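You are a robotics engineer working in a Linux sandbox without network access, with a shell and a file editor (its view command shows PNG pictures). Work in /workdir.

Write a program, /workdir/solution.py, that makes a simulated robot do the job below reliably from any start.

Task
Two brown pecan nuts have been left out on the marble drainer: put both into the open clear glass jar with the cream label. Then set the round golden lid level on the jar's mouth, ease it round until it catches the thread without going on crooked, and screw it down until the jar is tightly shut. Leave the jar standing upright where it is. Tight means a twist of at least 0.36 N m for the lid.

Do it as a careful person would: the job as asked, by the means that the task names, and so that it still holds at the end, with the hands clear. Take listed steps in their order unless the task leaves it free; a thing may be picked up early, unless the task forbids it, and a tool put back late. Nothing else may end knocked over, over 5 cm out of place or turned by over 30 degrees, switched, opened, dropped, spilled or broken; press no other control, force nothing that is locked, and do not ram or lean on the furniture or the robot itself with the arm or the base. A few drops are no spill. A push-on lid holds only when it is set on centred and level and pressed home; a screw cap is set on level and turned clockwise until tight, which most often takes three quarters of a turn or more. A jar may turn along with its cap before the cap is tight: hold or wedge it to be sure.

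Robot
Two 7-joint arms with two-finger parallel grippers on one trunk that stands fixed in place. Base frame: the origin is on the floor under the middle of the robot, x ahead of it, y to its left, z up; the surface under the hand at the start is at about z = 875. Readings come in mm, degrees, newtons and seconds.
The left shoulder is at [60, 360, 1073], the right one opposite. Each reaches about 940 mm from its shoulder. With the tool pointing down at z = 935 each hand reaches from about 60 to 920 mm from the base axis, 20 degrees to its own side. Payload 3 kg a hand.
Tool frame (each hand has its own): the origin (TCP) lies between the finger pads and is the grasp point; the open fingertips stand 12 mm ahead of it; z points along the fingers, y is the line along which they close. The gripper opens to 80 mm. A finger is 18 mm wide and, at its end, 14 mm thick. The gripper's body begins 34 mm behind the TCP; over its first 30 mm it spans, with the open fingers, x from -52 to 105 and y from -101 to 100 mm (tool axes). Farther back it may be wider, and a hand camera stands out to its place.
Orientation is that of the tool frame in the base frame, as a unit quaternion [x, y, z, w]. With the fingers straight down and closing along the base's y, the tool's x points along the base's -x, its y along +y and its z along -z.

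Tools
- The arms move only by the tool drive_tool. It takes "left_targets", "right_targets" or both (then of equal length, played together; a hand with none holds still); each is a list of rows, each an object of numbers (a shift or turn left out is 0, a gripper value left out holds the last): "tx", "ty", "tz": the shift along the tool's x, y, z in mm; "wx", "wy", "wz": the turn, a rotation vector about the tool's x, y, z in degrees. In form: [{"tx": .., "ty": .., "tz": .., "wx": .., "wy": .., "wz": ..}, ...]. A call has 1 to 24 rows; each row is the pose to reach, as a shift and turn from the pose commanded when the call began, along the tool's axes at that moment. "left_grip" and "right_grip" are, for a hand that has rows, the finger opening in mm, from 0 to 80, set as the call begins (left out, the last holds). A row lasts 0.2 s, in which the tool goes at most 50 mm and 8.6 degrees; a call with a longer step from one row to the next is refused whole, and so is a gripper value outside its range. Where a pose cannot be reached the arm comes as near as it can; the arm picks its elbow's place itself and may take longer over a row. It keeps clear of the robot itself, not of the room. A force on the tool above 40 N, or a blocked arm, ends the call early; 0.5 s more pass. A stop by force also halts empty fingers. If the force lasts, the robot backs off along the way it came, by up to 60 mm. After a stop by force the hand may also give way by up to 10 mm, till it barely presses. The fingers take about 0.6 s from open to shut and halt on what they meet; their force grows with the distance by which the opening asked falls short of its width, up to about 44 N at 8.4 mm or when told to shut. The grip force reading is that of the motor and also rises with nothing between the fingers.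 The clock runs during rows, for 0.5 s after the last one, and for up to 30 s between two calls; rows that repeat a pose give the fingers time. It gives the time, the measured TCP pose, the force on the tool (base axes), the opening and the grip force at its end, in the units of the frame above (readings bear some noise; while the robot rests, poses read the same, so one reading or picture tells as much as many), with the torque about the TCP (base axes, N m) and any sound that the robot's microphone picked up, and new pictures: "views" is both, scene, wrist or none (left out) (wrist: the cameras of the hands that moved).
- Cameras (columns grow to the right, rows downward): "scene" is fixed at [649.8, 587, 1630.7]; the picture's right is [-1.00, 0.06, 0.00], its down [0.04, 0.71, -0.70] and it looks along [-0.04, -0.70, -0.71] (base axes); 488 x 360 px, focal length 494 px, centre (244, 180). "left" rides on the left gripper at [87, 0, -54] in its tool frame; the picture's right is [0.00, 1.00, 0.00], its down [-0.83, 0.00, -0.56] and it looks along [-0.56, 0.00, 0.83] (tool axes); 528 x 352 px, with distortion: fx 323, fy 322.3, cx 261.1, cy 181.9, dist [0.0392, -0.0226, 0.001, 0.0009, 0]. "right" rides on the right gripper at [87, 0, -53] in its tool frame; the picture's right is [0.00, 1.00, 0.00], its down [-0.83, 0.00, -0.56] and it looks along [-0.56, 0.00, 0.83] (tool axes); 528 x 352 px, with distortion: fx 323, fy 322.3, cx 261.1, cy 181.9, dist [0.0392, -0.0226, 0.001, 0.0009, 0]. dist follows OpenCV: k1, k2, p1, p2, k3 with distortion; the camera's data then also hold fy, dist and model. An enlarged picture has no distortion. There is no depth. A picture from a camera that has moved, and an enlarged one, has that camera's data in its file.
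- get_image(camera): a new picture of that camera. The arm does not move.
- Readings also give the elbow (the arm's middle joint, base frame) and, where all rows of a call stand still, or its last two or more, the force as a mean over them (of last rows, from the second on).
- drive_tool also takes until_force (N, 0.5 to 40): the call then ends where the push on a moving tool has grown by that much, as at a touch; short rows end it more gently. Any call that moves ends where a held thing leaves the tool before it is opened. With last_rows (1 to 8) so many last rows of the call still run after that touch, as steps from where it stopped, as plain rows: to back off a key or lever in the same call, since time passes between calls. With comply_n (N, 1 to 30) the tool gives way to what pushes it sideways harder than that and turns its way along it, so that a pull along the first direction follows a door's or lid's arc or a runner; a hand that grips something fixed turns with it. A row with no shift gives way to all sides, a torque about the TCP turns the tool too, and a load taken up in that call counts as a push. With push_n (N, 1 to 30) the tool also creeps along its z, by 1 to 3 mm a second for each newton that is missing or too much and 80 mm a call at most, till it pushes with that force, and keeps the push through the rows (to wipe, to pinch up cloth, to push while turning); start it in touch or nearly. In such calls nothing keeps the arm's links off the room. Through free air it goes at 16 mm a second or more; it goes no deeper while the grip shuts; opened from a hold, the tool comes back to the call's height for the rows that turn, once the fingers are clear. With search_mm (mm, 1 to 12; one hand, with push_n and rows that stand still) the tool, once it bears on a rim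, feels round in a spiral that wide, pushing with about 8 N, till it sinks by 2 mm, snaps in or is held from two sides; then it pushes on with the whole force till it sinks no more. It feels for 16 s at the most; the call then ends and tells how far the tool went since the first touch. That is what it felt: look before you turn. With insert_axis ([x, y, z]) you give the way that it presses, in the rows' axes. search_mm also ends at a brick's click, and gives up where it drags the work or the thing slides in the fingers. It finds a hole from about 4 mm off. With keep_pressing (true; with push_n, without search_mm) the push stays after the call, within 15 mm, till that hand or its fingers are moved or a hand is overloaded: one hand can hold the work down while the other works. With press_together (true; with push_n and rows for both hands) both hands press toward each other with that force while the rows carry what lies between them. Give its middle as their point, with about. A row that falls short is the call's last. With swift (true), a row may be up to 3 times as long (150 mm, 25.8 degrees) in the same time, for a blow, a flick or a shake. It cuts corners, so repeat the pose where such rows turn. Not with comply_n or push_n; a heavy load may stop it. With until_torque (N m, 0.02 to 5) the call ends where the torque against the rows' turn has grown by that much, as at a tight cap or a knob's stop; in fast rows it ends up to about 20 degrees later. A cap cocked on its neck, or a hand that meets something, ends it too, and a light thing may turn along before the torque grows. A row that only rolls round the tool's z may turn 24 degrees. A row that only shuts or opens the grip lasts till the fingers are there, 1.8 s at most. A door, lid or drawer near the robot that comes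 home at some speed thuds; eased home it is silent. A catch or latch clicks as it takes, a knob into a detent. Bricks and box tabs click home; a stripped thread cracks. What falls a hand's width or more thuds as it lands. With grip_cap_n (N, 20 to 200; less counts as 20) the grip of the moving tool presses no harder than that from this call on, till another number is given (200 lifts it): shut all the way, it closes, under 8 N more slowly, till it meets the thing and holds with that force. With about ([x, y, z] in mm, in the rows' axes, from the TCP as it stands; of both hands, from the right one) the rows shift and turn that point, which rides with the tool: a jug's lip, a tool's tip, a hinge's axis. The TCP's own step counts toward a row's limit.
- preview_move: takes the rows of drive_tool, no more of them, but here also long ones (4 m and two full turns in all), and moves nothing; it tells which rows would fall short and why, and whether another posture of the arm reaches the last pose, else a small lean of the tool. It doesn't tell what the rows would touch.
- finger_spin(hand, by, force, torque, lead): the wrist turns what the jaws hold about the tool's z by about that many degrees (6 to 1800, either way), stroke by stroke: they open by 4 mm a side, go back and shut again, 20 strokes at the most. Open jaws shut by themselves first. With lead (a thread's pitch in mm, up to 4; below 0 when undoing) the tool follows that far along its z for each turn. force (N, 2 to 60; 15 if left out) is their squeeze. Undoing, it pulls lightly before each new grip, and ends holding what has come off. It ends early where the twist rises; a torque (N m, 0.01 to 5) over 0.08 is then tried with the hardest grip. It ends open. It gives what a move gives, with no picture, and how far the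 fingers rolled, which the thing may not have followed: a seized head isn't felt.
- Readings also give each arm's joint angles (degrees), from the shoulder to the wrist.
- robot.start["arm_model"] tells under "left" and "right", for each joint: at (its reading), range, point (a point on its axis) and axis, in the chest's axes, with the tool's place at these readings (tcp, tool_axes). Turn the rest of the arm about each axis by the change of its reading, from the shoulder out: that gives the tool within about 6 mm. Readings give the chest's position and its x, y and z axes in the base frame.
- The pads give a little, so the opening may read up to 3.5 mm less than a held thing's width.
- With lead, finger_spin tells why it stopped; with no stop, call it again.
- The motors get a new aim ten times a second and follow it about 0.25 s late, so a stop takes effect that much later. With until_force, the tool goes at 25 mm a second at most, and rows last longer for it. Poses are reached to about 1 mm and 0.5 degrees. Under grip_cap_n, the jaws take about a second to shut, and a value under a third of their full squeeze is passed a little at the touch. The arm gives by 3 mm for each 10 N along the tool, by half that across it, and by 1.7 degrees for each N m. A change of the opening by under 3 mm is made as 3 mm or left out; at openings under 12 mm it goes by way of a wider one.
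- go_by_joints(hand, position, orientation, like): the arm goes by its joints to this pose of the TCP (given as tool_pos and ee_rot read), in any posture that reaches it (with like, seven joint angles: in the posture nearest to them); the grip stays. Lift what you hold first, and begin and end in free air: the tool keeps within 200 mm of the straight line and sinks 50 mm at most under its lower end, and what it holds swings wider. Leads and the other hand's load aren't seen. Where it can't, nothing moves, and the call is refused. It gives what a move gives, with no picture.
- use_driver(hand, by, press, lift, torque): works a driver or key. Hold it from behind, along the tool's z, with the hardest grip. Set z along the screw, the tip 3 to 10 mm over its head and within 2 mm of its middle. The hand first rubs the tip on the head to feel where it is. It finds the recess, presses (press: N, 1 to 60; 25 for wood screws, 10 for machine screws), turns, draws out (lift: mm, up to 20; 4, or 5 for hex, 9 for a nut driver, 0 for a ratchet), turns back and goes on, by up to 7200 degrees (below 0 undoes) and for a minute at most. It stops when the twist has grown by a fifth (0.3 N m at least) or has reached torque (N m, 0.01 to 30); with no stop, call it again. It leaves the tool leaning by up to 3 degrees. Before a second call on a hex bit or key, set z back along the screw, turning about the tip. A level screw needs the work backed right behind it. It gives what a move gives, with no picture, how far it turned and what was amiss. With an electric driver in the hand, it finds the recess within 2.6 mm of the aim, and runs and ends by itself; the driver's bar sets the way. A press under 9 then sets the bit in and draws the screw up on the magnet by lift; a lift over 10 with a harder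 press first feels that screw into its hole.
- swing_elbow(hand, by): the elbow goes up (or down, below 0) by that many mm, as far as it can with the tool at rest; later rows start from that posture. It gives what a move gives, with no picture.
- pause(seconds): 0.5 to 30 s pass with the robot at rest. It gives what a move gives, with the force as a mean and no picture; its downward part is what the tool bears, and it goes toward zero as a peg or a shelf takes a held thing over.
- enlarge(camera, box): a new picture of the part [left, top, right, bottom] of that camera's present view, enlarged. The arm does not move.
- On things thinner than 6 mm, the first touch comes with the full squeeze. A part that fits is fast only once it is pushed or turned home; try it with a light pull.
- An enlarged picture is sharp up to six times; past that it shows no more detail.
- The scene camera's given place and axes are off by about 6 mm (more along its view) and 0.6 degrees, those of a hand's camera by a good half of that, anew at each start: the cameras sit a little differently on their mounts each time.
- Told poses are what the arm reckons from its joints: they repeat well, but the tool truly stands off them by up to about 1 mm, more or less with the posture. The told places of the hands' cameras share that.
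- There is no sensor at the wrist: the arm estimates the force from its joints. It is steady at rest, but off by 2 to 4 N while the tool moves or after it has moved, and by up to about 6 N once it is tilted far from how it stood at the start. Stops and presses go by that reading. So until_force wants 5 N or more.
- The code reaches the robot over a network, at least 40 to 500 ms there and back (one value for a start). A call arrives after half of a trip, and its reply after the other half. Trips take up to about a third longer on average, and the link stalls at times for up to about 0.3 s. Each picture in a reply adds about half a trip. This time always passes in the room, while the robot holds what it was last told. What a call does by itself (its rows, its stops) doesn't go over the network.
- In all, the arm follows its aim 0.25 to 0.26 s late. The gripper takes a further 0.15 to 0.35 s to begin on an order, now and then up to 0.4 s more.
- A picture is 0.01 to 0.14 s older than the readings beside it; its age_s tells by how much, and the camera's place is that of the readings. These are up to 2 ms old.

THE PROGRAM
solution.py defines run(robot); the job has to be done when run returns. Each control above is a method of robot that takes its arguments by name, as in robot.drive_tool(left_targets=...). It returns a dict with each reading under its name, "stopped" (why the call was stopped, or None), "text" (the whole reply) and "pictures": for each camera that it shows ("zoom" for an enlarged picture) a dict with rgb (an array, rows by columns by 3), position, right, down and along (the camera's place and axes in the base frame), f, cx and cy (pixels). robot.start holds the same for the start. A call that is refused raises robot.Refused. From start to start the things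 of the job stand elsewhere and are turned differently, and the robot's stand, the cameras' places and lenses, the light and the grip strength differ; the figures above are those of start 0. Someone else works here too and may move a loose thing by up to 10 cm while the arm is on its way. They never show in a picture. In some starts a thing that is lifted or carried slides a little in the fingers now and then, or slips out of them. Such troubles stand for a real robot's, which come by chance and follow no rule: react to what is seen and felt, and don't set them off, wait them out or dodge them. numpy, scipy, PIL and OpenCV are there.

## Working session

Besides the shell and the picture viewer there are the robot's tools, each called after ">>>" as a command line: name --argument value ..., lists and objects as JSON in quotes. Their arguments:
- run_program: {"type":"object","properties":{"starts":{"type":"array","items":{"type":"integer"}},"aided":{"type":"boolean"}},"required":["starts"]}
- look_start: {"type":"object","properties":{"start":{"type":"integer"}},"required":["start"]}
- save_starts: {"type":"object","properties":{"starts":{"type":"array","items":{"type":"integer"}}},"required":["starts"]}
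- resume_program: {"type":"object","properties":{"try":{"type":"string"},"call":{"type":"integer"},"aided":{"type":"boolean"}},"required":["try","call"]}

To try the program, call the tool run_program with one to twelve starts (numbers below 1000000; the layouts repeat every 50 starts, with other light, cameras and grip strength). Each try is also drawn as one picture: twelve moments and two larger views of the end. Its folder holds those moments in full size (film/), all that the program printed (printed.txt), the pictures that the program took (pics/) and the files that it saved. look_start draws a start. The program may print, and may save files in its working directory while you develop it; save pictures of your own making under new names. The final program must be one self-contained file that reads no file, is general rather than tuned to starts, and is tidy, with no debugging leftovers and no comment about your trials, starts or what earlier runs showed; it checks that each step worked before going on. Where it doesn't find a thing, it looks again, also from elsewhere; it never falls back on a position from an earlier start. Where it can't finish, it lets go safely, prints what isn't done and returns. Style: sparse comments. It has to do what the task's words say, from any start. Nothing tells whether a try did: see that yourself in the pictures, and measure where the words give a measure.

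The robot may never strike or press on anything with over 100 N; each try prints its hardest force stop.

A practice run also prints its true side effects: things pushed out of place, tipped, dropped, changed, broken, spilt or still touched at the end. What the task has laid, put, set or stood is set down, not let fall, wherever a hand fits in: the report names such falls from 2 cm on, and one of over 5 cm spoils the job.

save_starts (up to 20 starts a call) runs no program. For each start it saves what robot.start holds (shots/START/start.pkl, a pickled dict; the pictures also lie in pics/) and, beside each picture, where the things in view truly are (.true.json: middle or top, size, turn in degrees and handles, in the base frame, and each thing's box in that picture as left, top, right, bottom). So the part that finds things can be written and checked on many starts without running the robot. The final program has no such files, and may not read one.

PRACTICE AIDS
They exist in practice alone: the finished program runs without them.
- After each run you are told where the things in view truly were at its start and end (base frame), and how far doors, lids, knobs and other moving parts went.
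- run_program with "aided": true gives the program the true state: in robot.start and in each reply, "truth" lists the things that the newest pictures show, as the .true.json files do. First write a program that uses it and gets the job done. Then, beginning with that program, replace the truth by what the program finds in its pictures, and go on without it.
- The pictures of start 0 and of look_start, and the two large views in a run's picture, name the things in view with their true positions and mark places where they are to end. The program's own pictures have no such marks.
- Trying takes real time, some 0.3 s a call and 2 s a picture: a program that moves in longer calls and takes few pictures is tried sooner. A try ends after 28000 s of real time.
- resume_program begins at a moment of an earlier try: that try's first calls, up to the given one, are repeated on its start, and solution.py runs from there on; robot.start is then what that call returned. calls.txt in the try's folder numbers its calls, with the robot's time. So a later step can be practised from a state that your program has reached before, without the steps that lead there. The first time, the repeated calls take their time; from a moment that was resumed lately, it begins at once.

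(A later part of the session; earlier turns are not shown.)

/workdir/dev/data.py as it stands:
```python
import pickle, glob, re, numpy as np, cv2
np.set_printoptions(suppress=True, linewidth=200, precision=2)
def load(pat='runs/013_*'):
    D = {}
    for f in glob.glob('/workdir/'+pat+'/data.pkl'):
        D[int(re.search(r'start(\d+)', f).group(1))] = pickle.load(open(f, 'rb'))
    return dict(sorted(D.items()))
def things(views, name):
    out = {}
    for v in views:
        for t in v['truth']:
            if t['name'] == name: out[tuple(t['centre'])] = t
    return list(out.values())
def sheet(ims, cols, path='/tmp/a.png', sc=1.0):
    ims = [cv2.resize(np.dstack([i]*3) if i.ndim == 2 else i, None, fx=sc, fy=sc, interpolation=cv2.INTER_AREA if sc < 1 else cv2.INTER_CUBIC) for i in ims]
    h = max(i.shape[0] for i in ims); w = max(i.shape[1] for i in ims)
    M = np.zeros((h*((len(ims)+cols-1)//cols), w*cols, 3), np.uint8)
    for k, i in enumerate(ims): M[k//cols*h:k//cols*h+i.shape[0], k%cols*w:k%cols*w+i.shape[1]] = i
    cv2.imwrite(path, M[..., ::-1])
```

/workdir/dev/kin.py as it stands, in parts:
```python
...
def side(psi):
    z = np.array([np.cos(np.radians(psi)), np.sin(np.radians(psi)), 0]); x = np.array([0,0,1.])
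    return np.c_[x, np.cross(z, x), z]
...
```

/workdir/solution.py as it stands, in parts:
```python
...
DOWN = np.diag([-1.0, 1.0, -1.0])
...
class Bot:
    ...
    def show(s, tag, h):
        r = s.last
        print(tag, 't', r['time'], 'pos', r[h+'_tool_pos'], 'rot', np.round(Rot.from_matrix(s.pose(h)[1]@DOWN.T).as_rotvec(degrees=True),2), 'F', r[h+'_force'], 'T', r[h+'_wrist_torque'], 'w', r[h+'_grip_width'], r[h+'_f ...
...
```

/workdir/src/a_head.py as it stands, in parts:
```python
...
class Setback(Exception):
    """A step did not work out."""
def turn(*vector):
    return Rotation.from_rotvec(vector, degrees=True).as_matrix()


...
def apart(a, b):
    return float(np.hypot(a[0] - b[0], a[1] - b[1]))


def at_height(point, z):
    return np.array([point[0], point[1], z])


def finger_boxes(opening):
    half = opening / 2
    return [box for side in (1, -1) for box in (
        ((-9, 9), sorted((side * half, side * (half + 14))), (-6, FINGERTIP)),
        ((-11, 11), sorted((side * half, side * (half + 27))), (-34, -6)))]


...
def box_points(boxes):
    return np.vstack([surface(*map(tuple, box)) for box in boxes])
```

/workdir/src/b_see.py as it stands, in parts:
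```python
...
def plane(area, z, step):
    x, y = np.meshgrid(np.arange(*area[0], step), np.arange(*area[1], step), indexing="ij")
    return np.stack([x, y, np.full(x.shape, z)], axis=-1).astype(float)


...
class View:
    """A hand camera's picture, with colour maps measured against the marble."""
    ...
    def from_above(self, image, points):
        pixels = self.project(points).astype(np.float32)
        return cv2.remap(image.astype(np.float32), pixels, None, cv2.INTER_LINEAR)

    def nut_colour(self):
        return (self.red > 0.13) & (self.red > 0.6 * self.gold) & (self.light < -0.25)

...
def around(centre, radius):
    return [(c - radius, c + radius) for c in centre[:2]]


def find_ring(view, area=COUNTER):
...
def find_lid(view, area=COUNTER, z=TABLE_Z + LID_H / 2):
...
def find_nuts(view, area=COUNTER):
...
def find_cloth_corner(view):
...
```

```bash
cd /workdir && sed -i 's/blue = (view.red + view.gold < -0.2) \& (view.light < -0.1) \& (view.hidden == 0)/blue = (view.red + view.gold < -0.25) \& (view.light < 0.15) \& (view.hidden == 0)/' src/b_see.py && cat > src/c_move.py <<'E'


# ---------------------------------------------------------------- arms

@dataclass
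class Pose:
    """A tool pose: fingers down, turned by yaw, then leant toward the camera's side."""
    position: np.ndarray
    yaw: float = 0.0
    lean: float = 0.0
    roll: float = 0.0

    @property
    def axes(self):
        return turn(0, 0, self.yaw) @ turn(0, -self.lean, 0) @ turn(self.roll, 0, 0) @ DOWN

    def at(self, position):
        return replace(self, position=np.array(position, float))

    def at_z(self, z):
        return self.at(at_height(self.position, z))

    def place(self, points):
        return self.position + points @ self.axes.T

    def steps_to(self, goal, stride, swing):
        start, end = (np.r_[p.position, p.yaw, p.lean, p.roll] for p in (self, goal))
        change = end - start
        count = int(max(np.linalg.norm(change[:3]) / stride, np.linalg.norm(change[3:]) / swing)) + 1
        return [Pose(x[:3], *x[3:]) for x in np.linspace(start, end, count + 1)[1:]]


class Arm:
    def __init__(self, link, name):
        self.link, self.name = link, name
        self.side = 1 if name == "left" else -1
        self.mount = np.zeros(6)
        self.calibrated = False
        self.sideways = False
        self.load = None

    def read(self, key):
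        return np.array(self.link.readings[f"{self.name}_{key}"], float)

    @property
    def position(self):
        return self.read("tool_pos")

    @property
    def axes(self):
        return Rotation.from_quat(self.read("ee_rot")).as_matrix()

    @property
    def width(self):
        return float(self.read("grip_width"))

    @property
    def pose(self):
        return self.pose_of(self.position, self.axes)

    def pose_of(self, position, axes):
        yaw, pitch, roll = Rotation.from_matrix(axes @ DOWN).as_euler("ZYX", degrees=True)
        if self.sideways:
            yaw, pitch, roll = yaw + 180, 180 - pitch, roll % 360 - 180
        middle = -75 * self.side
        return Pose(position, (yaw - middle + 180) % 360 - 180 + middle, -pitch, roll)

    def yaw_range(self, position):
        """The yaws that the last joint allows here, with some room to spare."""
        bearing = np.degrees(np.arctan2(position[1] - 360 * self.side, position[0] - 60))
        return sorted(bearing - self.side * limit for limit in (-92, 184))

    def stretch(self, pose):
        flange = pose.position - 207 * pose.axes[:, 2]
        return np.linalg.norm(flange - [60, 360 * self.side, 1073]) - 88

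    def drive(self, rows, grip=None, **options):
        """Play rows of shifts and turns; tells whether they ran to their end."""
        names = ("tx", "ty", "tz", "wx", "wy", "wz")
        options[f"{self.name}_targets"] = [dict(zip(names, map(float, row))) for row in rows]
        if grip is not None:
            options[f"{self.name}_grip"] = float(grip)
        stopped = self.link.call("drive_tool", **options)["stopped"]
        if self.load and self.width < 10:
            load, self.load = self.load, None
            raise Setback(f"the {load} slipped out of the fingers")
        return not stopped

    def follow(self, poses, **options):
        while poses:
            now, poses = poses[:20], poses[20:]
            position, axes = self.position, self.axes
            rows = [np.r_[(p.position - position) @ axes,
                          Rotation.from_matrix(axes.T @ p.axes).as_rotvec(degrees=True)] for p in now]
            if not self.drive(rows if poses else rows + rows[-1:], **options):
                return False
        return True

    def move(self, *goals, stride=40, swing=7.5, **options):
        start, poses = self.pose, []
        for goal in goals:
            poses += start.steps_to(goal, stride, swing)
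            start = goal
        if not self.follow(poses, **options) or np.linalg.norm(self.position - start.position) > 5:
            raise Setback(f"the {self.name} hand was stopped on its way")

    def feel(self, goal, force=8.0, **options):
        """Go slowly until the goal or a touch; tells how far short of the goal the tool is."""
        self.follow(self.pose.steps_to(goal, 8, 3), until_force=force, **options)
        return float(np.linalg.norm(self.position - goal.position))

    def settle(self, goal):
        for _ in range(3):
            if np.linalg.norm(self.position - goal.position) > 0.5:
                self.move(goal, stride=15)

    def shut(self, force):
        self.drive([np.zeros(6)] * 8, grip=0, grip_cap_n=force)

    def open(self, opening=80):
        self.load = None
        self.drive([np.zeros(6)] * 4, grip=opening, grip_cap_n=200)

    def look(self):
        picture = self.link.call("get_image", camera=self.name)["pictures"][self.name]
        boxes = finger_boxes(round(self.width))
        fingers = [self.position + box_points(boxes[i:i + 2]) @ self.axes.T for i in (0, 2)]
        return View(picture, self.mount, fingers)


class Link:
    """The robot's controls, and its newest readings."""

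    def __init__(self, robot):
        self.robot, self.readings = robot, dict(robot.start)

    def call(self, name, **arguments):
        try:
            reply = getattr(self.robot, name)(**arguments)
        except self.robot.Refused as refusal:
            raise Setback(f"{name} was refused: {refusal}") from None
        self.readings.update(reply)
        return reply


def block(x_range, y_range, z_range, radius=0.0):
    ranges = np.array([x_range, y_range, z_range], float)
    return ranges.mean(axis=1), np.ptp(ranges, axis=1) / 2, radius


def column(centre, radius, top):
    return block([centre[0]] * 2, [centre[1]] * 2, (0, top), radius)


def clearance(points, blocks):
    least = np.inf
    for middle, half, radius in blocks:
        out = np.abs(points - middle) - half
        flat = np.hypot(*np.maximum(out[:, :2], 0).T) + np.minimum(out[:, :2].max(axis=1), 0) - radius
        gaps = np.where((flat > 0) & (out[:, 2] > 0), np.hypot(flat, out[:, 2]), np.maximum(flat, out[:, 2]))
        least = min(least, gaps.min())
    return least
E
cat > src/d_job.py <<'E'


# ---------------------------------------------------------------- the job

class Job:
    def __init__(self, robot):
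        self.link = Link(robot)
        self.arms = [Arm(self.link, "left"), Arm(self.link, "right")]
        self.corner = self.jar = self.lid = None
        self.nuts = []
        self.nuts_in = 0
        self.nut_area = 0.0

    def other(self, arm):
        return self.arms[1 - self.arms.index(arm)]

    def nearer_arm(self, point):
        return self.arms[0 if point[1] > 0 else 1]

    # Finding things

    def look(self, arm):
        """Take a picture and note what it shows; gives the view and the things seen in it."""
        view = arm.look()
        if self.corner is None:
            self.corner = find_cloth_corner(view)
        area = COUNTER if self.corner is None else np.array(DRAINER) + self.corner[:2, None]
        jar = find_ring(view, area)
        lid = find_lid(view, area) if arm.load != "lid" else None
        self.jar, self.lid = jar or self.jar, lid or self.lid
        nuts = [nut for nut in find_nuts(view, area)
                if not self.jar or apart(nut.centre, self.jar.centre) > JAR_R]
        older = [old for old in self.nuts if all(apart(old.centre, n.centre) > 20 for n in nuts)]
        self.nuts = (sorted(nuts, key=lambda n: -n.seen) + older)[:max(2 - self.nuts_in, 1)]
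        return view, [thing for thing in (jar, lid, *nuts) if thing]

    def search(self, what, found, arms=None):
        """Look from one place after another until found() holds."""
        for x, y, z, yaw in ((450, 0, 1230, 0), (460, 200, 1200, 35), (550, 230, 1160, 85),
                             (520, 20, 1130, 0), (560, -60, 1180, 150)):
            for arm in arms or self.arms:
                if found():
                    return
                self.travel(arm, Pose(np.array([x, y * arm.side, z], float), -yaw * arm.side))
                self.look(arm)
        if not found():
            raise Setback(f"{what} could not be found")

    def survey(self):
        self.search("the jar, the lid or the cloth",
                    lambda: self.corner is not None and self.jar and self.lid)

    def over_jar(self, arm, pose):
        """Bring the tool over the jar, following it if it has been moved; gives the last view."""
        for _ in range(6):
            self.search("the jar", lambda: self.jar, [arm] if arm.load else None)
            self.travel(arm, pose.at(at_height(self.jar.centre, pose.position[2])))
            view, things = self.look(arm)
            if not any(thing.kind == "ring" for thing in things):
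                self.jar = None
            elif apart(self.jar.centre, arm.position) < 15:
                return view
        raise Setback("the jar could not be reached")

    def calibrate(self, arm):
        for _ in range(3):
            if arm.calibrated:
                return
            views = [self.over_jar(arm, Pose(UP * (CARRY_Z + 15), -yaw * arm.side))
                     for yaw in (170, 85, 0)]
            mount, ring = calibrate(views, self.jar)
            if ring.seen > 0.7 and np.abs(mount[:3]).max() < 14:
                arm.mount, arm.calibrated, self.jar = mount, True, ring
        if not arm.calibrated:
            raise Setback(f"the {arm.name} camera could not be calibrated")

    # Moving about

    def obstacles(self, but=None):
        blocks = []
        if self.corner is not None:
            blocks += [block(*(np.array(ranges) + self.corner[:, None])) for ranges in FIXTURES]
        if self.jar:
            blocks += [column(self.jar.centre, JAR_R, RIM_Z - 20), column(self.jar.centre, LID_R + 1, RIM_Z)]
        if self.lid and self.lid is not but:
            blocks.append(column(self.lid.centre, LID_R, self.lid.centre[2] + LID_H / 2))
        for nut in self.nuts:
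            if nut is not but:
                blocks += [column(nut.centre + along * nut.axes[:, 0], NUT_AXES[1], TABLE_Z + 25)
                           for along in (-9, 0, 9)]
        return blocks

    def park(self, arm):
        spot = np.array([330.0, 440.0 * arm.side, 1200.0])
        if not arm.sideways and np.linalg.norm(arm.position - spot) > 20:
            self.route(arm, Pose(spot))

    def travel(self, arm, goal, **options):
        self.park(self.other(arm))
        self.route(arm, goal, **options)

    def route(self, arm, goal, **options):
        """Go to a pose above the things, by a way that keeps clear of those along the wall."""
        start = arm.pose
        if start.position[2] < CARRY_Z - 6:
            start = start.at_z(CARRY_Z)
            arm.move(start, stride=25)
        hand, blocks = box_points(HAND + finger_boxes(80)), self.obstacles()
        room = min(12, *(clearance(pose.place(hand), blocks) - 1 for pose in (start, goal)))
        for limit in (np.inf, -110, -150):
            way = [goal]
            if np.isfinite(limit):
                way = [pose.at(np.minimum(pose.position, [self.corner[0] + limit, np.inf, np.inf]))
                       for pose in (start, goal)] + way
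            poses = [pose for a, b in zip([start] + way, way) for pose in a.steps_to(b, 15, 8)]
            if all(clearance(pose.place(hand), blocks) >= room for pose in poses):
                return arm.move(*way, **options)
        raise Setback("no clear way was found")

    # Picking up

    def plan_grasp(self, thing):
        """Choose the arm, pose and opening that keep the hand best clear of everything else."""
        if thing.kind == "lid":
            ways = [(yaw, 80, 0.0) for yaw in range(0, 360, 15)]
        else:
            ways = [(thing.yaw + quarter * 90 + off, 62 if quarter % 2 else 46,
                     0.4 * abs(off) + 9 * (quarter % 2))
                    for quarter in range(4) for off in (0, -6, 6, -12, 12)]
        choices = []
        for arm in self.arms:
            low, high = arm.yaw_range(thing.centre)
            for yaw, opening, cost in ways:
                yaw = (yaw - low) % 360 + low
                for lean in (0, 6, 12, 18, 24, -8, -16):
                    slope = np.radians(lean)
                    z = TABLE_Z + 3 + FINGERTIP * np.cos(slope) + 9 * abs(np.sin(slope))
                    pose = Pose(at_height(thing.centre, z), yaw, lean)
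                    if yaw <= high and arm.stretch(pose) < 680:
                        effort = 0.015 * abs(yaw - arm.pose.yaw) + 0.01 * apart(arm.position, thing.centre)
                        effort += 0.02 * max(0, -arm.side * thing.centre[1]) + 2 * (not arm.calibrated)
                        choices.append((cost + effort + abs(lean) * (0.6 if thing.kind == "lid" else 0.3),
                                        arm, pose, opening))
        best, blocks = (np.inf,), self.obstacles(but=thing)
        for cost, arm, pose, opening in sorted(choices, key=lambda choice: choice[0]):
            if cost >= best[0]:
                break
            hand = pose.place(box_points(HAND + finger_boxes(opening)))
            room = min(clearance(hand + UP * rise, blocks) for rise in (0, 45, 90, 135))
            cost += 2.5 * max(0, 14 - room)
            if room > 1 and cost < best[0]:
                best = (cost, arm, pose, opening)
        if len(best) == 1:
            raise Setback(f"there is no room to take the {thing.kind}")
        return best[1:]

    def look_again(self, arm, thing):
        _, things = self.look(arm)
        same = [t for t in things if t.kind == thing.kind]
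        found = min(same, key=lambda t: apart(t.centre, thing.centre), default=None)
        if found is None or apart(found.centre, thing.centre) > 20:
            self.nuts = [nut for nut in self.nuts if nut is not thing]
            self.lid = None if self.lid is thing else self.lid
            raise Setback(f"the {thing.kind} is no longer where it was")
        return found

    def pick(self, thing):
        """Take a nut or the lid from the drainer and lift it; gives the arm that holds it."""
        for _ in range(4):
            arm, grasp, opening = self.plan_grasp(thing)
            if not arm.calibrated:
                self.calibrate(arm)
            hover = grasp.at_z(CARRY_Z)
            self.travel(arm, hover, grip=opening)
            thing = self.look_again(arm, thing)
            chosen, grasp, wanted = self.plan_grasp(thing)
            if chosen is arm and wanted == opening and abs(grasp.yaw - hover.yaw) < 20:
                break
        else:
            raise Setback(f"no steady way to take the {thing.kind} was found")
        self.travel(arm, grasp.at_z(CARRY_Z))
        near = grasp.at(grasp.position + 45 * UP)
        if arm.feel(near) > 4:
            raise Setback(f"the hand met something above the {thing.kind}")
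        found = self.look_again(arm, thing)
        if apart(found.centre, thing.centre) > 6:
            raise Setback(f"the {thing.kind} has been moved")
        grasp = grasp.at(at_height(found.centre, grasp.position[2]))
        arm.settle(grasp.at_z(near.position[2]))
        if arm.feel(grasp) > 5:
            raise Setback(f"the hand met something beside the {thing.kind}")
        arm.shut(200 if thing.kind == "lid" else 20)
        self.nuts = [nut for nut in self.nuts if nut is not found]
        self.lid = None if thing.kind == "lid" else self.lid
        least, most = (63, 71) if thing.kind == "lid" else (16, 42)
        if not least < arm.width < most:
            arm.open(opening)
            raise Setback(f"the fingers missed the {thing.kind}")
        arm.load, self.taken_at = thing.kind, arm.pose
        arm.move(arm.pose.at_z(CARRY_Z), stride=20)
        return arm

    # The nuts

    def drop_nut(self, arm):
        low, high = arm.yaw_range(self.jar.centre)
        pose = Pose(UP * CARRY_Z, np.clip(arm.pose.yaw, low, high))
        self.over_jar(arm, pose)
        arm.settle(pose.at(at_height(self.jar.centre, CARRY_Z)))
        if arm.feel(pose.at(at_height(self.jar.centre, RIM_Z + FINGERTIP + 3))) > 5:
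            raise Setback("the nut did not enter the jar's mouth")
        arm.open(arm.width + 12)

    def count_nuts(self, arm):
        """Look straight down into the jar."""
        for _ in range(3):
            self.search("the jar", lambda: self.jar)
            low, high = arm.yaw_range(self.jar.centre)
            pose = Pose(np.zeros(3), np.clip(arm.pose.yaw, low, high), -18)
            self.travel(arm, pose.at(at_height(self.jar.centre, RIM_Z + 160) - pose.place(CAMERA)), grip=80)
            view, things = self.look(arm)
            if not any(thing.kind == "ring" for thing in things):
                self.jar = None
            elif apart(view.position, self.jar.centre) < 12:
                points = plane(around(self.jar.centre, JAR_R), TABLE_Z + 16, 1.0)
                inside = np.linalg.norm((points - self.jar.centre)[..., :2], axis=-1) < JAR_R - 2
                area = np.sum(view.from_above(view.nut_colour(), points) * inside)
                share = area / (np.pi * NUT_AXES[0] * NUT_AXES[1])
                self.nuts_in = int(share > 0.45) + int(share > 1.4)
                return
        raise Setback("the inside of the jar could not be seen")

    def fill_jar(self):
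        while self.nuts_in < 2:
            self.search("a nut", lambda: self.nuts and self.jar)
            arm = self.pick(min(self.nuts, key=lambda nut: apart(nut.centre, self.jar.centre)))
            self.drop_nut(arm)
            before = self.nuts_in
            self.count_nuts(arm)
            if self.nuts_in <= before:
                raise Setback("the nut is not in the jar")

    # Recovery

    def recover(self):
        """Set down what is held, and get the hands clear."""
        for arm in self.arms:
            if arm.load:
                self.travel(arm, self.taken_at.at_z(CARRY_Z))
                arm.feel(self.taken_at)
                arm.open(min(80, arm.width + 20))
            if not arm.sideways and arm.position[2] < CARRY_Z - 6:
                arm.move(arm.pose.at_z(CARRY_Z), stride=20)


def run(robot):
    job = Job(robot)
    steps = [("finding the things", job.survey), ("putting both nuts into the jar", job.fill_jar)]
    for index, (name, step) in enumerate(steps):
        for _ in range(8):
            try:
                step()
                break
            except Setback as setback:
                print(f"While {name}: {setback}.")
                job.recover()
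        else:
            print("Not done:", "; ".join(name for name, _ in steps[index:]))
            return
    print("Done.")
E
cat > dev/harness.py <<'E'


# ---- development harness
import pickle as _pk, time as _tm
np.set_printoptions(suppress=True, precision=1, linewidth=220)
_LOG = []
_NAMES = {'ring': 'biscuit jar', 'lid': 'lid', 'nut': 'pecan nut'}
def _truth(link, name):
    return [t for t in (link.readings.get('truth') or []) if t.get('name') == name]
def _err(link, thing):
    T = _truth(link, _NAMES[thing.kind])
    if not T: return '%s@%s(%.2f)' % (thing.kind, thing.centre, thing.seen)
    t = min(T, key=lambda t: apart(t['centre'], thing.centre))
    e = thing.centre - t['centre'] - (np.array([0, 0, 39]) if thing.kind == 'ring' else 0)
    s = '%s%s(%.2f)' % (thing.kind, e if thing.kind == 'lid' else e[:2], thing.seen)
    if thing.kind == 'nut': s += 'y%.0f' % ((thing.yaw - t['yaw'] + 90) % 180 - 90)
    return s + (' !!!' if np.hypot(*e[:2]) > 12 else '')
_call = Link.call
_WHERE = {}
def _c(self, name, **kw):
    r = _call(self, name, **kw)
    self.n = getattr(self, 'n', 0) + 1
    notes = [l for l in r['text'].split('\n') if not l.startswith(('left_', 'right_', 'chest', 'time', 'left joints', 'right joints', 'picture', 'truth'))]
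    if name != 'get_image' and (notes or r.get('stopped')): print('   #%d t=%s' % (self.n, r.get('time')), name, [n[:140] for n in notes])
    if name == 'get_image':
        h = kw['camera']
        _LOG.append(dict(n=self.n, hand=h, pic=r['pictures'][h], truth=r.get('truth'), pos=self.readings[h+'_tool_pos'], rot=self.readings[h+'_ee_rot'], width=self.readings[h+'_grip_width']))
    return r
Link.call = _c
_look = Job.look
def _l(self, arm):
    view, things = _look(self, arm)
    _LOG[-1].update(mount=arm.mount.copy(), load=arm.load, corner=self.corner)
    p = arm.pose
    print('#%d t=%s look %s %s y%.0f l%.0f w%.0f:' % (self.link.n, self.link.readings['time'], arm.name[0], p.position.round(), p.yaw, p.lean, arm.width), *[_err(self.link, t) for t in things])
    return view, things
Job.look = _l
def _wrap(cls, name, show):
    f = getattr(cls, name)
    def g(self, *a, **k):
        r = f(self, *a, **k)
        print('  ', name, show(self, r, *a))
        return r
    setattr(cls, name, g)
_wrap(Job, 'calibrate', lambda s, r, arm: (arm.name, arm.mount, _err(s.link, s.jar), 'tilt %.1f' % s.jar.tilt))
_wrap(Job, 'plan_grasp', lambda s, r, t: (r[0].name, r[1].position, round(r[1].yaw), r[1].lean, r[2], 'room %.1f' % clearance(r[1].place(box_points(HAND + finger_boxes(r[2]))), s.obstacles(but=t))))
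_wrap(Job, 'count_nuts', lambda s, r, arm: s.nuts_in)
_wrap(Arm, 'shut', lambda s, r, f: (s.name, s.position, s.width, float(s.read('finger_force'))))
_run = run
def run(robot):
    t = _tm.process_time()
    try: _run(robot)
    finally:
        print('cpu %.1f' % (_tm.process_time() - t))
        _pk.dump(_LOG, open('data.pkl', 'wb'))
E
cat > build.sh <<'E'
#!/bin/bash
cd /workdir
if [ "$1" = dev ]; then cat src/*.py dev/harness.py $2 > solution.py; else cat src/*.py > solution.py; fi
python3 -m py_compile solution.py && rm -rf __pycache__
E
chmod +x build.sh; ./build.sh dev; df -h /workdir | tail -1; du -sh runs
```

```text
/dev/vda        252G  1.7G   80G   2% /
230M	runs
```

>>> run_program --starts '[0,10]' --aided true

```text
start 0: the program ran to its end; ended at 107 s after 53 calls; force stops 0; side effects: none; picture: runs/015_start0/film.png
truly, at the start (base frame, mm): pecan nut middle [615.0, -36.0, 887.0], turned 151.0 degrees; biscuit jar middle [565.0, 59.0, 929.0], turned 92.0 degrees; pecan nut middle [752.0, 144.0, 887.0], turned -4.0 degrees; front right pan grate middle [515.0, 539.0, 886.0], turned -90.0 degrees; front right burner cap middle [515.0, 539.0, 887.0], turned -90.0 degrees; spare wall tap middle [839.0, 56.0, 1162.0], turned to 0.0 degrees (shut 0.0, open 120.0)
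truly, at the end (base frame, mm): pecan nut middle [571.0, 65.0, 890.0], turned 150.0 degrees; biscuit jar middle [565.0, 59.0, 929.0], turned 92.0 degrees; pecan nut middle [564.0, 40.0, 890.0], turned -27.0 degrees; lid middle [700.0, -20.0, 882.0], turned -90.0 degrees; spare wall tap middle [839.0, 56.0, 1162.0], turned to 0.0 degrees (shut 0.0, open 120.0); dish sponge middle [848.0, 185.0, 913.0]; dish soap bottle middle [904.0, 71.0, 967.0], turned -80.0 degrees; sponge caddy middle [855.0, 175.0, 896.0], turned -86.0 degrees; blue sink cloth middle [855.0, -67.0, 877.0], its own corners [[816.0, 68.0, 876.0], [796.0, -190.0, 876.0], [800.0, -191.0, 878.0], [826.0, 65.0, 881.0]], 51% lying open
truly, parts that move: spare wall tap turns from 0 (shut) to 120 (open) degrees: 0 at the start, 0 to 0 on the way, 0 at the end; oven lamp switch turns from 0 (shut) to 30 (open) degrees: -0 at the start, -0 to -0 on the way, -0 at the end
#3 t=5.3 look l [ 450.   -0. 1230.] y0 l-0 w80: ring[-1.3 -1.4](0.78) lid[-2.7 -2.   0.3](0.94) nut[-3.2 -1.2](0.94)y-4 nut[-3.9 -2.5](1.00)y2
   plan_grasp ('left', array([611.8, -37.2, 890. ]), -213, 0, 46, 'room 14.0')
#6 t=12.7 look l [ 564.   58. 1040.] y-170 l0 w80: ring[1.7 2.4](0.94) nut[1.9 2.3](0.72)y-1
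#8 t=17.0 look l [ 566.   61. 1040.] y-85 l-0 w80: ring[-1.5  2.2](0.93) lid[-2.   2.1 -0. ](0.94)
#10 t=21.2 look l [ 564.   62. 1040.] y0 l-0 w80: ring[-1.5 -0.7](1.00) lid[-2.1 -0.9 -0. ](0.93) nut[-1.7 -1. ](0.92)y-6 nut[-2.9 -1.6](1.00)y4
   calibrate ('left', array([ 1.2,  1.3,  0.5, -0.1,  0.1,  0. ]), 'ring[0.2 0.6](0.96)', 'tilt 0.3')
#13 t=29.9 look l [ 612.  -36. 1025.] y-213 l0 w46: lid[-0.3  1.2  0. ](0.47) nut[0.2 0.5](0.74)y0
   plan_grasp ('left', array([615.2, -35.5, 890. ]), -209, 0, 46, 'room 15.3')
#16 t=36.7 look l [615. -35. 935.] y-209 l0 w46: nut[-0.5  0.7](0.74)y3
   shut ('left', array([614.3, -35.6, 890. ]), 21.2, 16.8)
#24 t=52.3 look l [ 566.   60. 1025.] y-208 l0 w21: ring[0.1 0.5](0.86)
   #29 t=61.0 drive_tool ['heard: thud']
#32 t=64.1 look l [ 507.   92. 1065.] y-208 l-18 w80: ring[-0.4  0.5](0.93)
   count_nuts 1
   plan_grasp ('left', array([749.1, 142.4, 890.9]), 0, 6, 46, 'room 27.2')
#35 t=72.4 look l [ 749.  142. 1026.] y0 l6 w46: nut[-0.3  0.4](0.76)y2
   plan_grasp ('left', array([751.7, 144.4, 890.9]), -2, 6, 46, 'room 25.6')
#38 t=79.1 look l [752. 144. 936.] y-2 l6 w46: nut[-0.   0.7](0.78)y4
   shut ('left', array([752.2, 143.6, 891.1]), 21.2, 16.8)
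#45 t=93.7 look l [ 564.   60. 1025.] y-2 l0 w21: ring[0.2 0.7](0.89)
#53 t=106.3 look l [ 631.   58. 1065.] y-2 l-18 w80: ring[0.2 1. ](0.94) lid[0.4 0.8 0.3](0.93)
   count_nuts 2
Done.
cpu 2.5

start 10: the program ran to its end; ended at 84 s after 49 calls; force stops 0; side effects: none; picture: runs/015_start10/film.png
truly, at the start (base frame, mm): pecan nut middle [635.0, -11.0, 887.0], turned 75.0 degrees; biscuit jar middle [531.0, 30.0, 929.0], turned -90.0 degrees; pecan nut middle [556.0, 109.0, 887.0], turned 110.0 degrees; sink tap middle [794.0, -462.0, 1176.0], turned to 0.0 degrees (shut 0.0, open 120.0); spare wall tap middle [839.0, 106.0, 1162.0], turned to 0.0 degrees (shut 0.0, open 120.0); lid middle [700.0, 30.0, 882.0], turned -90.0 degrees
truly, at the end (base frame, mm): pecan nut middle [511.0, 29.0, 891.0], turned 114.0 degrees; biscuit jar middle [531.0, 30.0, 929.0], turned -90.0 degrees; pecan nut middle [542.0, 43.0, 890.0], turned 125.0 degrees; lid middle [700.0, 30.0, 882.0], turned -90.0 degrees; spare wall tap middle [839.0, 106.0, 1162.0], turned to 0.0 degrees (shut 0.0, open 120.0); blue sink cloth middle [855.0, -17.0, 877.0], its own corners [[816.0, 118.0, 876.0], [796.0, -140.0, 876.0], [800.0, -141.0, 878.0], [826.0, 115.0, 881.0]], 51% lying open
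truly, parts that move: sink tap turns from 0 (shut) to 120 (open) degrees: 0 at the start, 0 to 0 on the way, 0 at the end; spare wall tap turns from 0 (shut) to 120 (open) degrees: 0 at the start, 0 to 0 on the way, 0 at the end
#3 t=4.6 look l [ 450.   -0. 1230.] y0 l-0 w80: ring[ 2.7 -0.6](1.00) lid[ 3.5 -0.5  0.3](0.94) nut[2.4 0.2](1.00)y-2 nut[ 2.6 -1. ](1.00)y0
   plan_grasp ('left', array([558.4, 109.2, 892.6]), -72, 24, 46, 'room 10.0')
#6 t=12.2 look l [ 534.   29. 1041.] y-170 l-0 w80: ring[-0.1 -1.3](0.96) nut[-0.7 -0.9](0.83)y2
#8 t=15.8 look l [ 531.   29. 1040.] y-85 l-0 w80: ring[ 1.5 -1.5](1.00) lid[ 2.8 -2.4  0.5](0.58) nut[ 2.4 -3.7](1.00)y-1
#10 t=19.4 look l [ 532.   28. 1040.] y0 l0 w80: ring[ 2.3 -0.5](1.00) lid[ 4.3 -0.6  0.2](0.94) nut[2.9 0.7](0.99)y-1 nut[ 3.8 -1. ](0.86)y3
   calibrate ('left', array([-0.1, -1.7,  1.1,  0.1, -0.1, -0. ]), 'ring[ 1.  -0.8](0.98)', 'tilt 1.0')
#12 t=23.0 look l [ 559.  109. 1026.] y-72 l24 w46: ring[ 1.  -1.9](0.82) lid[ 0.8 -0.9 -0.1](0.93) nut[-0.1  1. ](0.68)y-3 nut[ 0.5 -1.5](1.00)y1
   plan_grasp ('left', array([555.9, 110. , 892.6]), -73, 24, 46, 'room 11.6')
#15 t=29.4 look l [556. 110. 938.] y-73 l24 w46: lid[ 2.5 -2.1  0. ](0.69) nut[ 1.2 -1.9](0.83)y-6 nut[62.5 70.7](0.67)y90 !!!
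   shut ('left', array([556.8, 106.7, 892.3]), 21.3, 17.2)
#23 t=42.8 look l [ 532.   28. 1025.] y-73 l-0 w21: ring[ 1.2 -0.7](1.00) lid[ 0.8 -0.8  0.3](0.68) nut[ 1.  -1.7](0.90)y-1
   #28 t=50.1 drive_tool ['heard: thud']
#31 t=52.8 look l [ 550.  -34. 1065.] y-73 l-18 w80: ring[ 0.9 -1.1](1.00) lid[ 0.4 -1.5  0.1](0.93) nut[ 0.5 -1.7](0.97)y1
   count_nuts 1
   plan_grasp ('left', array([635.5, -12.7, 890. ]), -188, 0, 62, 'room 14.8')
#33 t=57.7 look l [ 636.  -13. 1025.] y-188 l-0 w62: lid[-0.5 -0.2  0.1](0.49) nut[ 0.2 -1.3](0.94)y0
   plan_grasp ('left', array([635.2, -12.3, 890. ]), -189, 0, 62, 'room 13.9')
#36 t=63.8 look l [635. -12. 935.] y-189 l-0 w62: nut[ 0.  -1.1](0.90)y1
   shut ('left', array([634.9, -11.9, 890.4]), 39.3, 17.7)
#41 t=73.6 look l [ 531.   29. 1024.] y-188 l-0 w39: ring[ 1.2 -0.5](0.96)
#49 t=83.5 look l [ 467.   40. 1065.] y-189 l-18 w80: ring[ 0.6 -0.8](1.00)
   count_nuts 2
Done.
cpu 4.8
```

```bash
cd /workdir && cat > dev/shots.py <<'E'
import sys, pickle, numpy as np, cv2
sys.path.insert(0,'/workdir/dev')
from data import sheet
run=sys.argv[1]; ns=[int(a) for a in sys.argv[4:]]
L=pickle.load(open(f'/workdir/runs/{run}/data.pkl','rb'))
ims=[]
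for e in L:
    if not ns or e['n'] in ns:
        im=e['pic']['rgb'].copy(); cv2.putText(im,'#%d'%e['n'],(4,16),0,0.6,(255,255,0),2); ims.append(im)
sheet(ims,int(sys.argv[2]),'/tmp/a.png',float(sys.argv[3]))
E
python3 dev/shots.py 015_start10 3 0.9 12 15 23 31 36 49
```

```text
(no output)
```

View /tmp/a.png

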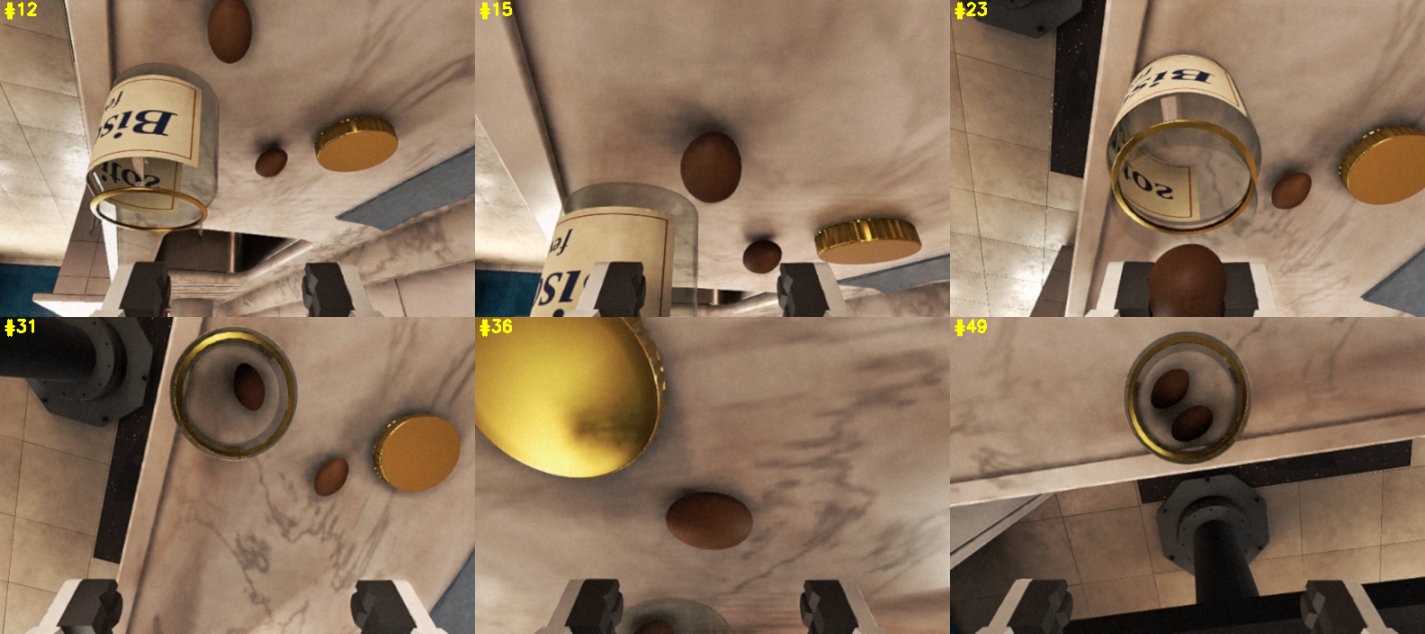

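```bash
cd /workdir && cat dev/e6.py dev/e8.py dev/e9.py; cut -c1-220 runs/012_start5/printed.txt | tail -40
```

```text
def run(robot):
    b = Bot(robot)
    J = np.array(truth(robot.start, 'biscuit jar')[0]['centre'])
    L = np.array(truth(robot.start, 'lid')[0]['centre'])
    g, h = 'left', 'right'
    r = b.call('go_by_joints', hand=g, position=[J[0]-110, J[1]+100, 1100], orientation=quat(SIDE), like=[46,20,8,138,-125,79,-20]); b.show('side', g); print(notes(r))
    b.move(g, [J[0]-90, J[1], 1000], SIDE); b.show('side', g)
    b.move(g, [J[0]-90, J[1], 938], SIDE, views='both'); b.show('side', g)
    b.move(g, [J[0]-40, J[1], 938], SIDE, views='wrist'); b.show('side', g)
    b.move(g, [J[0]-26, J[1], 938], SIDE); brief(b, 'side', g)
    for d in (22, 19, 16, 13, 10, 8):
        b.move(g, [J[0]-d, J[1], 938], SIDE, step=1); brief(b, 'in', g)
    b.grip(g, 0, views='both'); brief(b, 'grip', g)
    R = rz(180) @ DOWN
    b.move(h, [L[0]-80, L[1]-80, 1150], rz(90)@DOWN, grip=80)
    b.move(h, [L[0], L[1], 1050], R, views='wrist')
    b.move(h, [L[0], L[1], 930], R)
    b.move(h, [L[0], L[1], 890], R, step=15); brief(b, 'at lid', h)
    b.grip(h, 0, grip_cap_n=200); brief(b, 'grip', h)
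    if b.last['right_grip_width'] < 60: return
    r = b.move(h, [L[0], L[1], 1030], R); brief(b, 'lift', h)
    J = np.array(truth(r, 'biscuit jar')[0]['centre'])
    R = rz(220) @ DOWN
    r = b.move(h, [J[0], J[1], 1030], R); brief(b, 'over', h)
    r = b.move(h, [J[0], J[1], 1005], R, views='both'); brief(b, 'over', h)
    robot.get_image(camera=g)
    r = b.move(h, [J[0], J[1], 1005], R); brief(b, 'over', h)
    r = b.move(h, [J[0], J[1], 975], R, until_force=6, step=2, views='both'); brief(b, 'on', h)
    robot.get_image(camera=g)
def run(robot):
    b = Bot(robot); h = 'right'; g = 'left'
    J = np.array([545, -76.])
    def back(yaw):
        z = truth(b.last, 'lid')[0]['centre'][2]
        b.grip(h, 80); b.move(h, [*J, z+6], rz(yaw)@DOWN); b.grip(h, 0)
    back(140)
    for s in range(5):
        for k in range(2):
            b.call('drive_tool', right_targets=[{'wz': -5*i} for i in range(1, 9)], push_n=5); slog(b, 'ccw')
        if s < 4: back(140)
    for s in range(5):
        for k in range(2):
            b.call('drive_tool', right_targets=[{'wz': 5*i} for i in range(1, 9)], push_n=5); slog(b, 'cw')
        back(220)
def run(robot):
    b = Bot(robot); h = 'right'; g = 'left'
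    J = np.array([545, -76.])
    R0 = rz(220)@DOWN
    for off, tilt in (((0,6),0), ((0,4),0), ((-3,0),0), ((0,2.0),0), ((0,0),7), ((0,0),5), ((0,0),3)):
        R = ry(tilt) @ R0
        p = J + off + np.array([np.radians(tilt)*12, 0])
        b.move(h, [*p, 1004], R); b.move(h, [*p, 1004], R)
        print('---', off, tilt)
        b.move(h, [*p, 980], R, until_force=6, step=2); slog(b, 'touch')
        b.call('drive_tool', right_targets=[{}]*4, push_n=7); slog(b, 'push')
        q = b.pose(h)[0]
        b.move(h, [q[0], q[1], 1004], R, until_force=8, step=3); slog(b, 'lift')
        if b.last['stopped']: break
--- (0, 6) 0
touch [545.5, -69.9, 997.5] y220 F [0.7, 0.1, 2.3] T [0.06, 0.11, 0.22] gT 0.22 lid [546.0, -70.0, 990.0] 0 rel 264.0 jt 0 ['stopped in row 7 (right hand): the force on the tool changed']
push [545.9, -70.2, 997.4] y220 F [0.0, 0.1, 5.8] T [0.02, 0.09, 0.17] gT 0.17 lid [546.0, -70.0, 990.0] 0 rel 264.0 jt 0 []
lift [545.5, -70.4, 1001.0] y220 F [0.2, 0.4, 0.6] T [0.07, 0.09, 0.13] gT 0.17 lid [546.0, -71.0, 994.0] 1 rel 264.0 jt 0 []
--- (0, 4) 0
touch [545.4, -71.6, 997.4] y220 F [-0.1, 0.3, 2.4] T [-0.06, -0.08, 0.23] gT 0.21 lid [546.0, -72.0, 990.0] 1 rel 264.0 jt 0 ['stopped in row 7 (right hand): the force on the tool changed']
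push [545.2, -71.7, 997.3] y220 F [-0.6, 0.4, 6.2] T [-0.14, -0.14, 0.22] gT 0.22 lid [545.0, -72.0, 990.0] 1 rel 264.0 jt 0 []
lift [544.7, -72.1, 1001.2] y220 F [-0.2, 0.3, 0.2] T [0.08, 0.02, 0.0] gT 0.19 lid [545.0, -73.0, 994.0] 1 rel 264.0 jt 0 []
--- (-3, 0) 0
touch [541.6, -76.3, 997.5] y220 F [0.1, -0.7, 1.8] T [-0.11, 0.04, 0.19] gT 0.2 lid [542.0, -77.0, 991.0] 0 rel 264.0 jt 0 ['stopped in row 6 (right hand): the force on the tool changed']
push [542.3, -76.1, 997.1] y220 F [-0.9, -1.4, 7.6] T [-0.17, -0.1, 0.14] gT 0.2 lid [542.0, -76.0, 990.0] 0 rel 264.0 jt 0 []
lift [541.8, -76.2, 1001.9] y220 F [1.1, -1.5, -0.2] T [0.09, 0.18, -0.03] gT 0.2 lid [542.0, -76.0, 995.0] 0 rel 264.0 jt 0 []
--- (0, 2.0) 0
touch [545.8, -74.6, 988.0] y220 F [-1.0, -1.4, 1.9] T [0.06, 0.1, 0.18] gT 0.17 lid [545.0, -75.0, 982.0] 0 rel 265.0 jt 0 ['stopped in row 11 (right hand): the force on the tool change']
push [545.8, -74.6, 987.9] y220 F [-2.0, -1.9, 5.8] T [0.05, 0.13, 0.19] gT 0.18 lid [545.0, -75.0, 982.0] 0 rel 265.0 jt 0 []
lift [545.4, -74.1, 1001.7] y220 F [0.0, -0.1, -0.8] T [0.11, 0.14, -0.07] gT -0.06 lid [545.0, -75.0, 996.0] 0 rel 265.0 jt 0 []
--- (0, 0) 7
touch [546.7, -76.1, 999.9] y220 F [0.1, -0.1, 0.3] T [-0.08, 0.2, 0.05] gT -0.07 lid [546.0, -77.0, 994.0] 5 rel 264.0 jt 0 ['stopped in row 6 (right hand): the force on the tool changed']
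push [546.0, -76.0, 993.2] y220 F [0.6, -0.5, 1.2] T [-0.01, 0.35, 0.08] gT -0.11 lid [545.0, -77.0, 988.0] 6 rel 264.0 jt 0 []
lift [545.8, -75.8, 1004.1] y220 F [0.6, -0.2, -0.2] T [0.02, 0.21, -0.15] gT -0.1 lid [545.0, -76.0, 999.0] 6 rel 264.0 jt 0 []
--- (0, 0) 5
touch [546.1, -75.4, 988.6] y220 F [-0.4, -0.2, 1.6] T [-0.05, -0.04, 0.05] gT -0.05 lid [545.0, -76.0, 983.0] 3 rel 265.0 jt 0 ['stopped in row 11 (right hand): the force on the tool change']
push [546.1, -75.6, 988.5] y220 F [-0.7, 1.1, 6.9] T [-0.15, -0.01, 0.05] gT -0.01 lid [545.0, -76.0, 983.0] 3 rel 265.0 jt 0 []
lift [545.8, -76.2, 1000.9] y220 F [-0.4, -0.7, -0.6] T [0.03, 0.04, -0.15] gT 0.01 lid [545.0, -77.0, 995.0] 3 rel 266.0 jt 0 []
--- (0, 0) 3
touch [545.8, -75.5, 988.3] y220 F [0.3, -0.1, 1.4] T [-0.01, -0.05, 0.21] gT 0.16 lid [545.0, -76.0, 982.0] 1 rel 266.0 jt 1 ['stopped in row 11 (right hand): the force on the tool change']
push [545.8, -75.5, 988.3] y220 F [-1.3, 0.5, 7.3] T [-0.05, -0.03, 0.2] gT 0.16 lid [545.0, -76.0, 982.0] 1 rel 266.0 jt 1 []
lift [545.4, -75.7, 1000.8] y220 F [-1.5, -0.1, -0.2] T [0.03, -0.11, 0.04] gT 0.15 lid [545.0, -76.0, 995.0] 1 rel 266.0 jt 1 []
```

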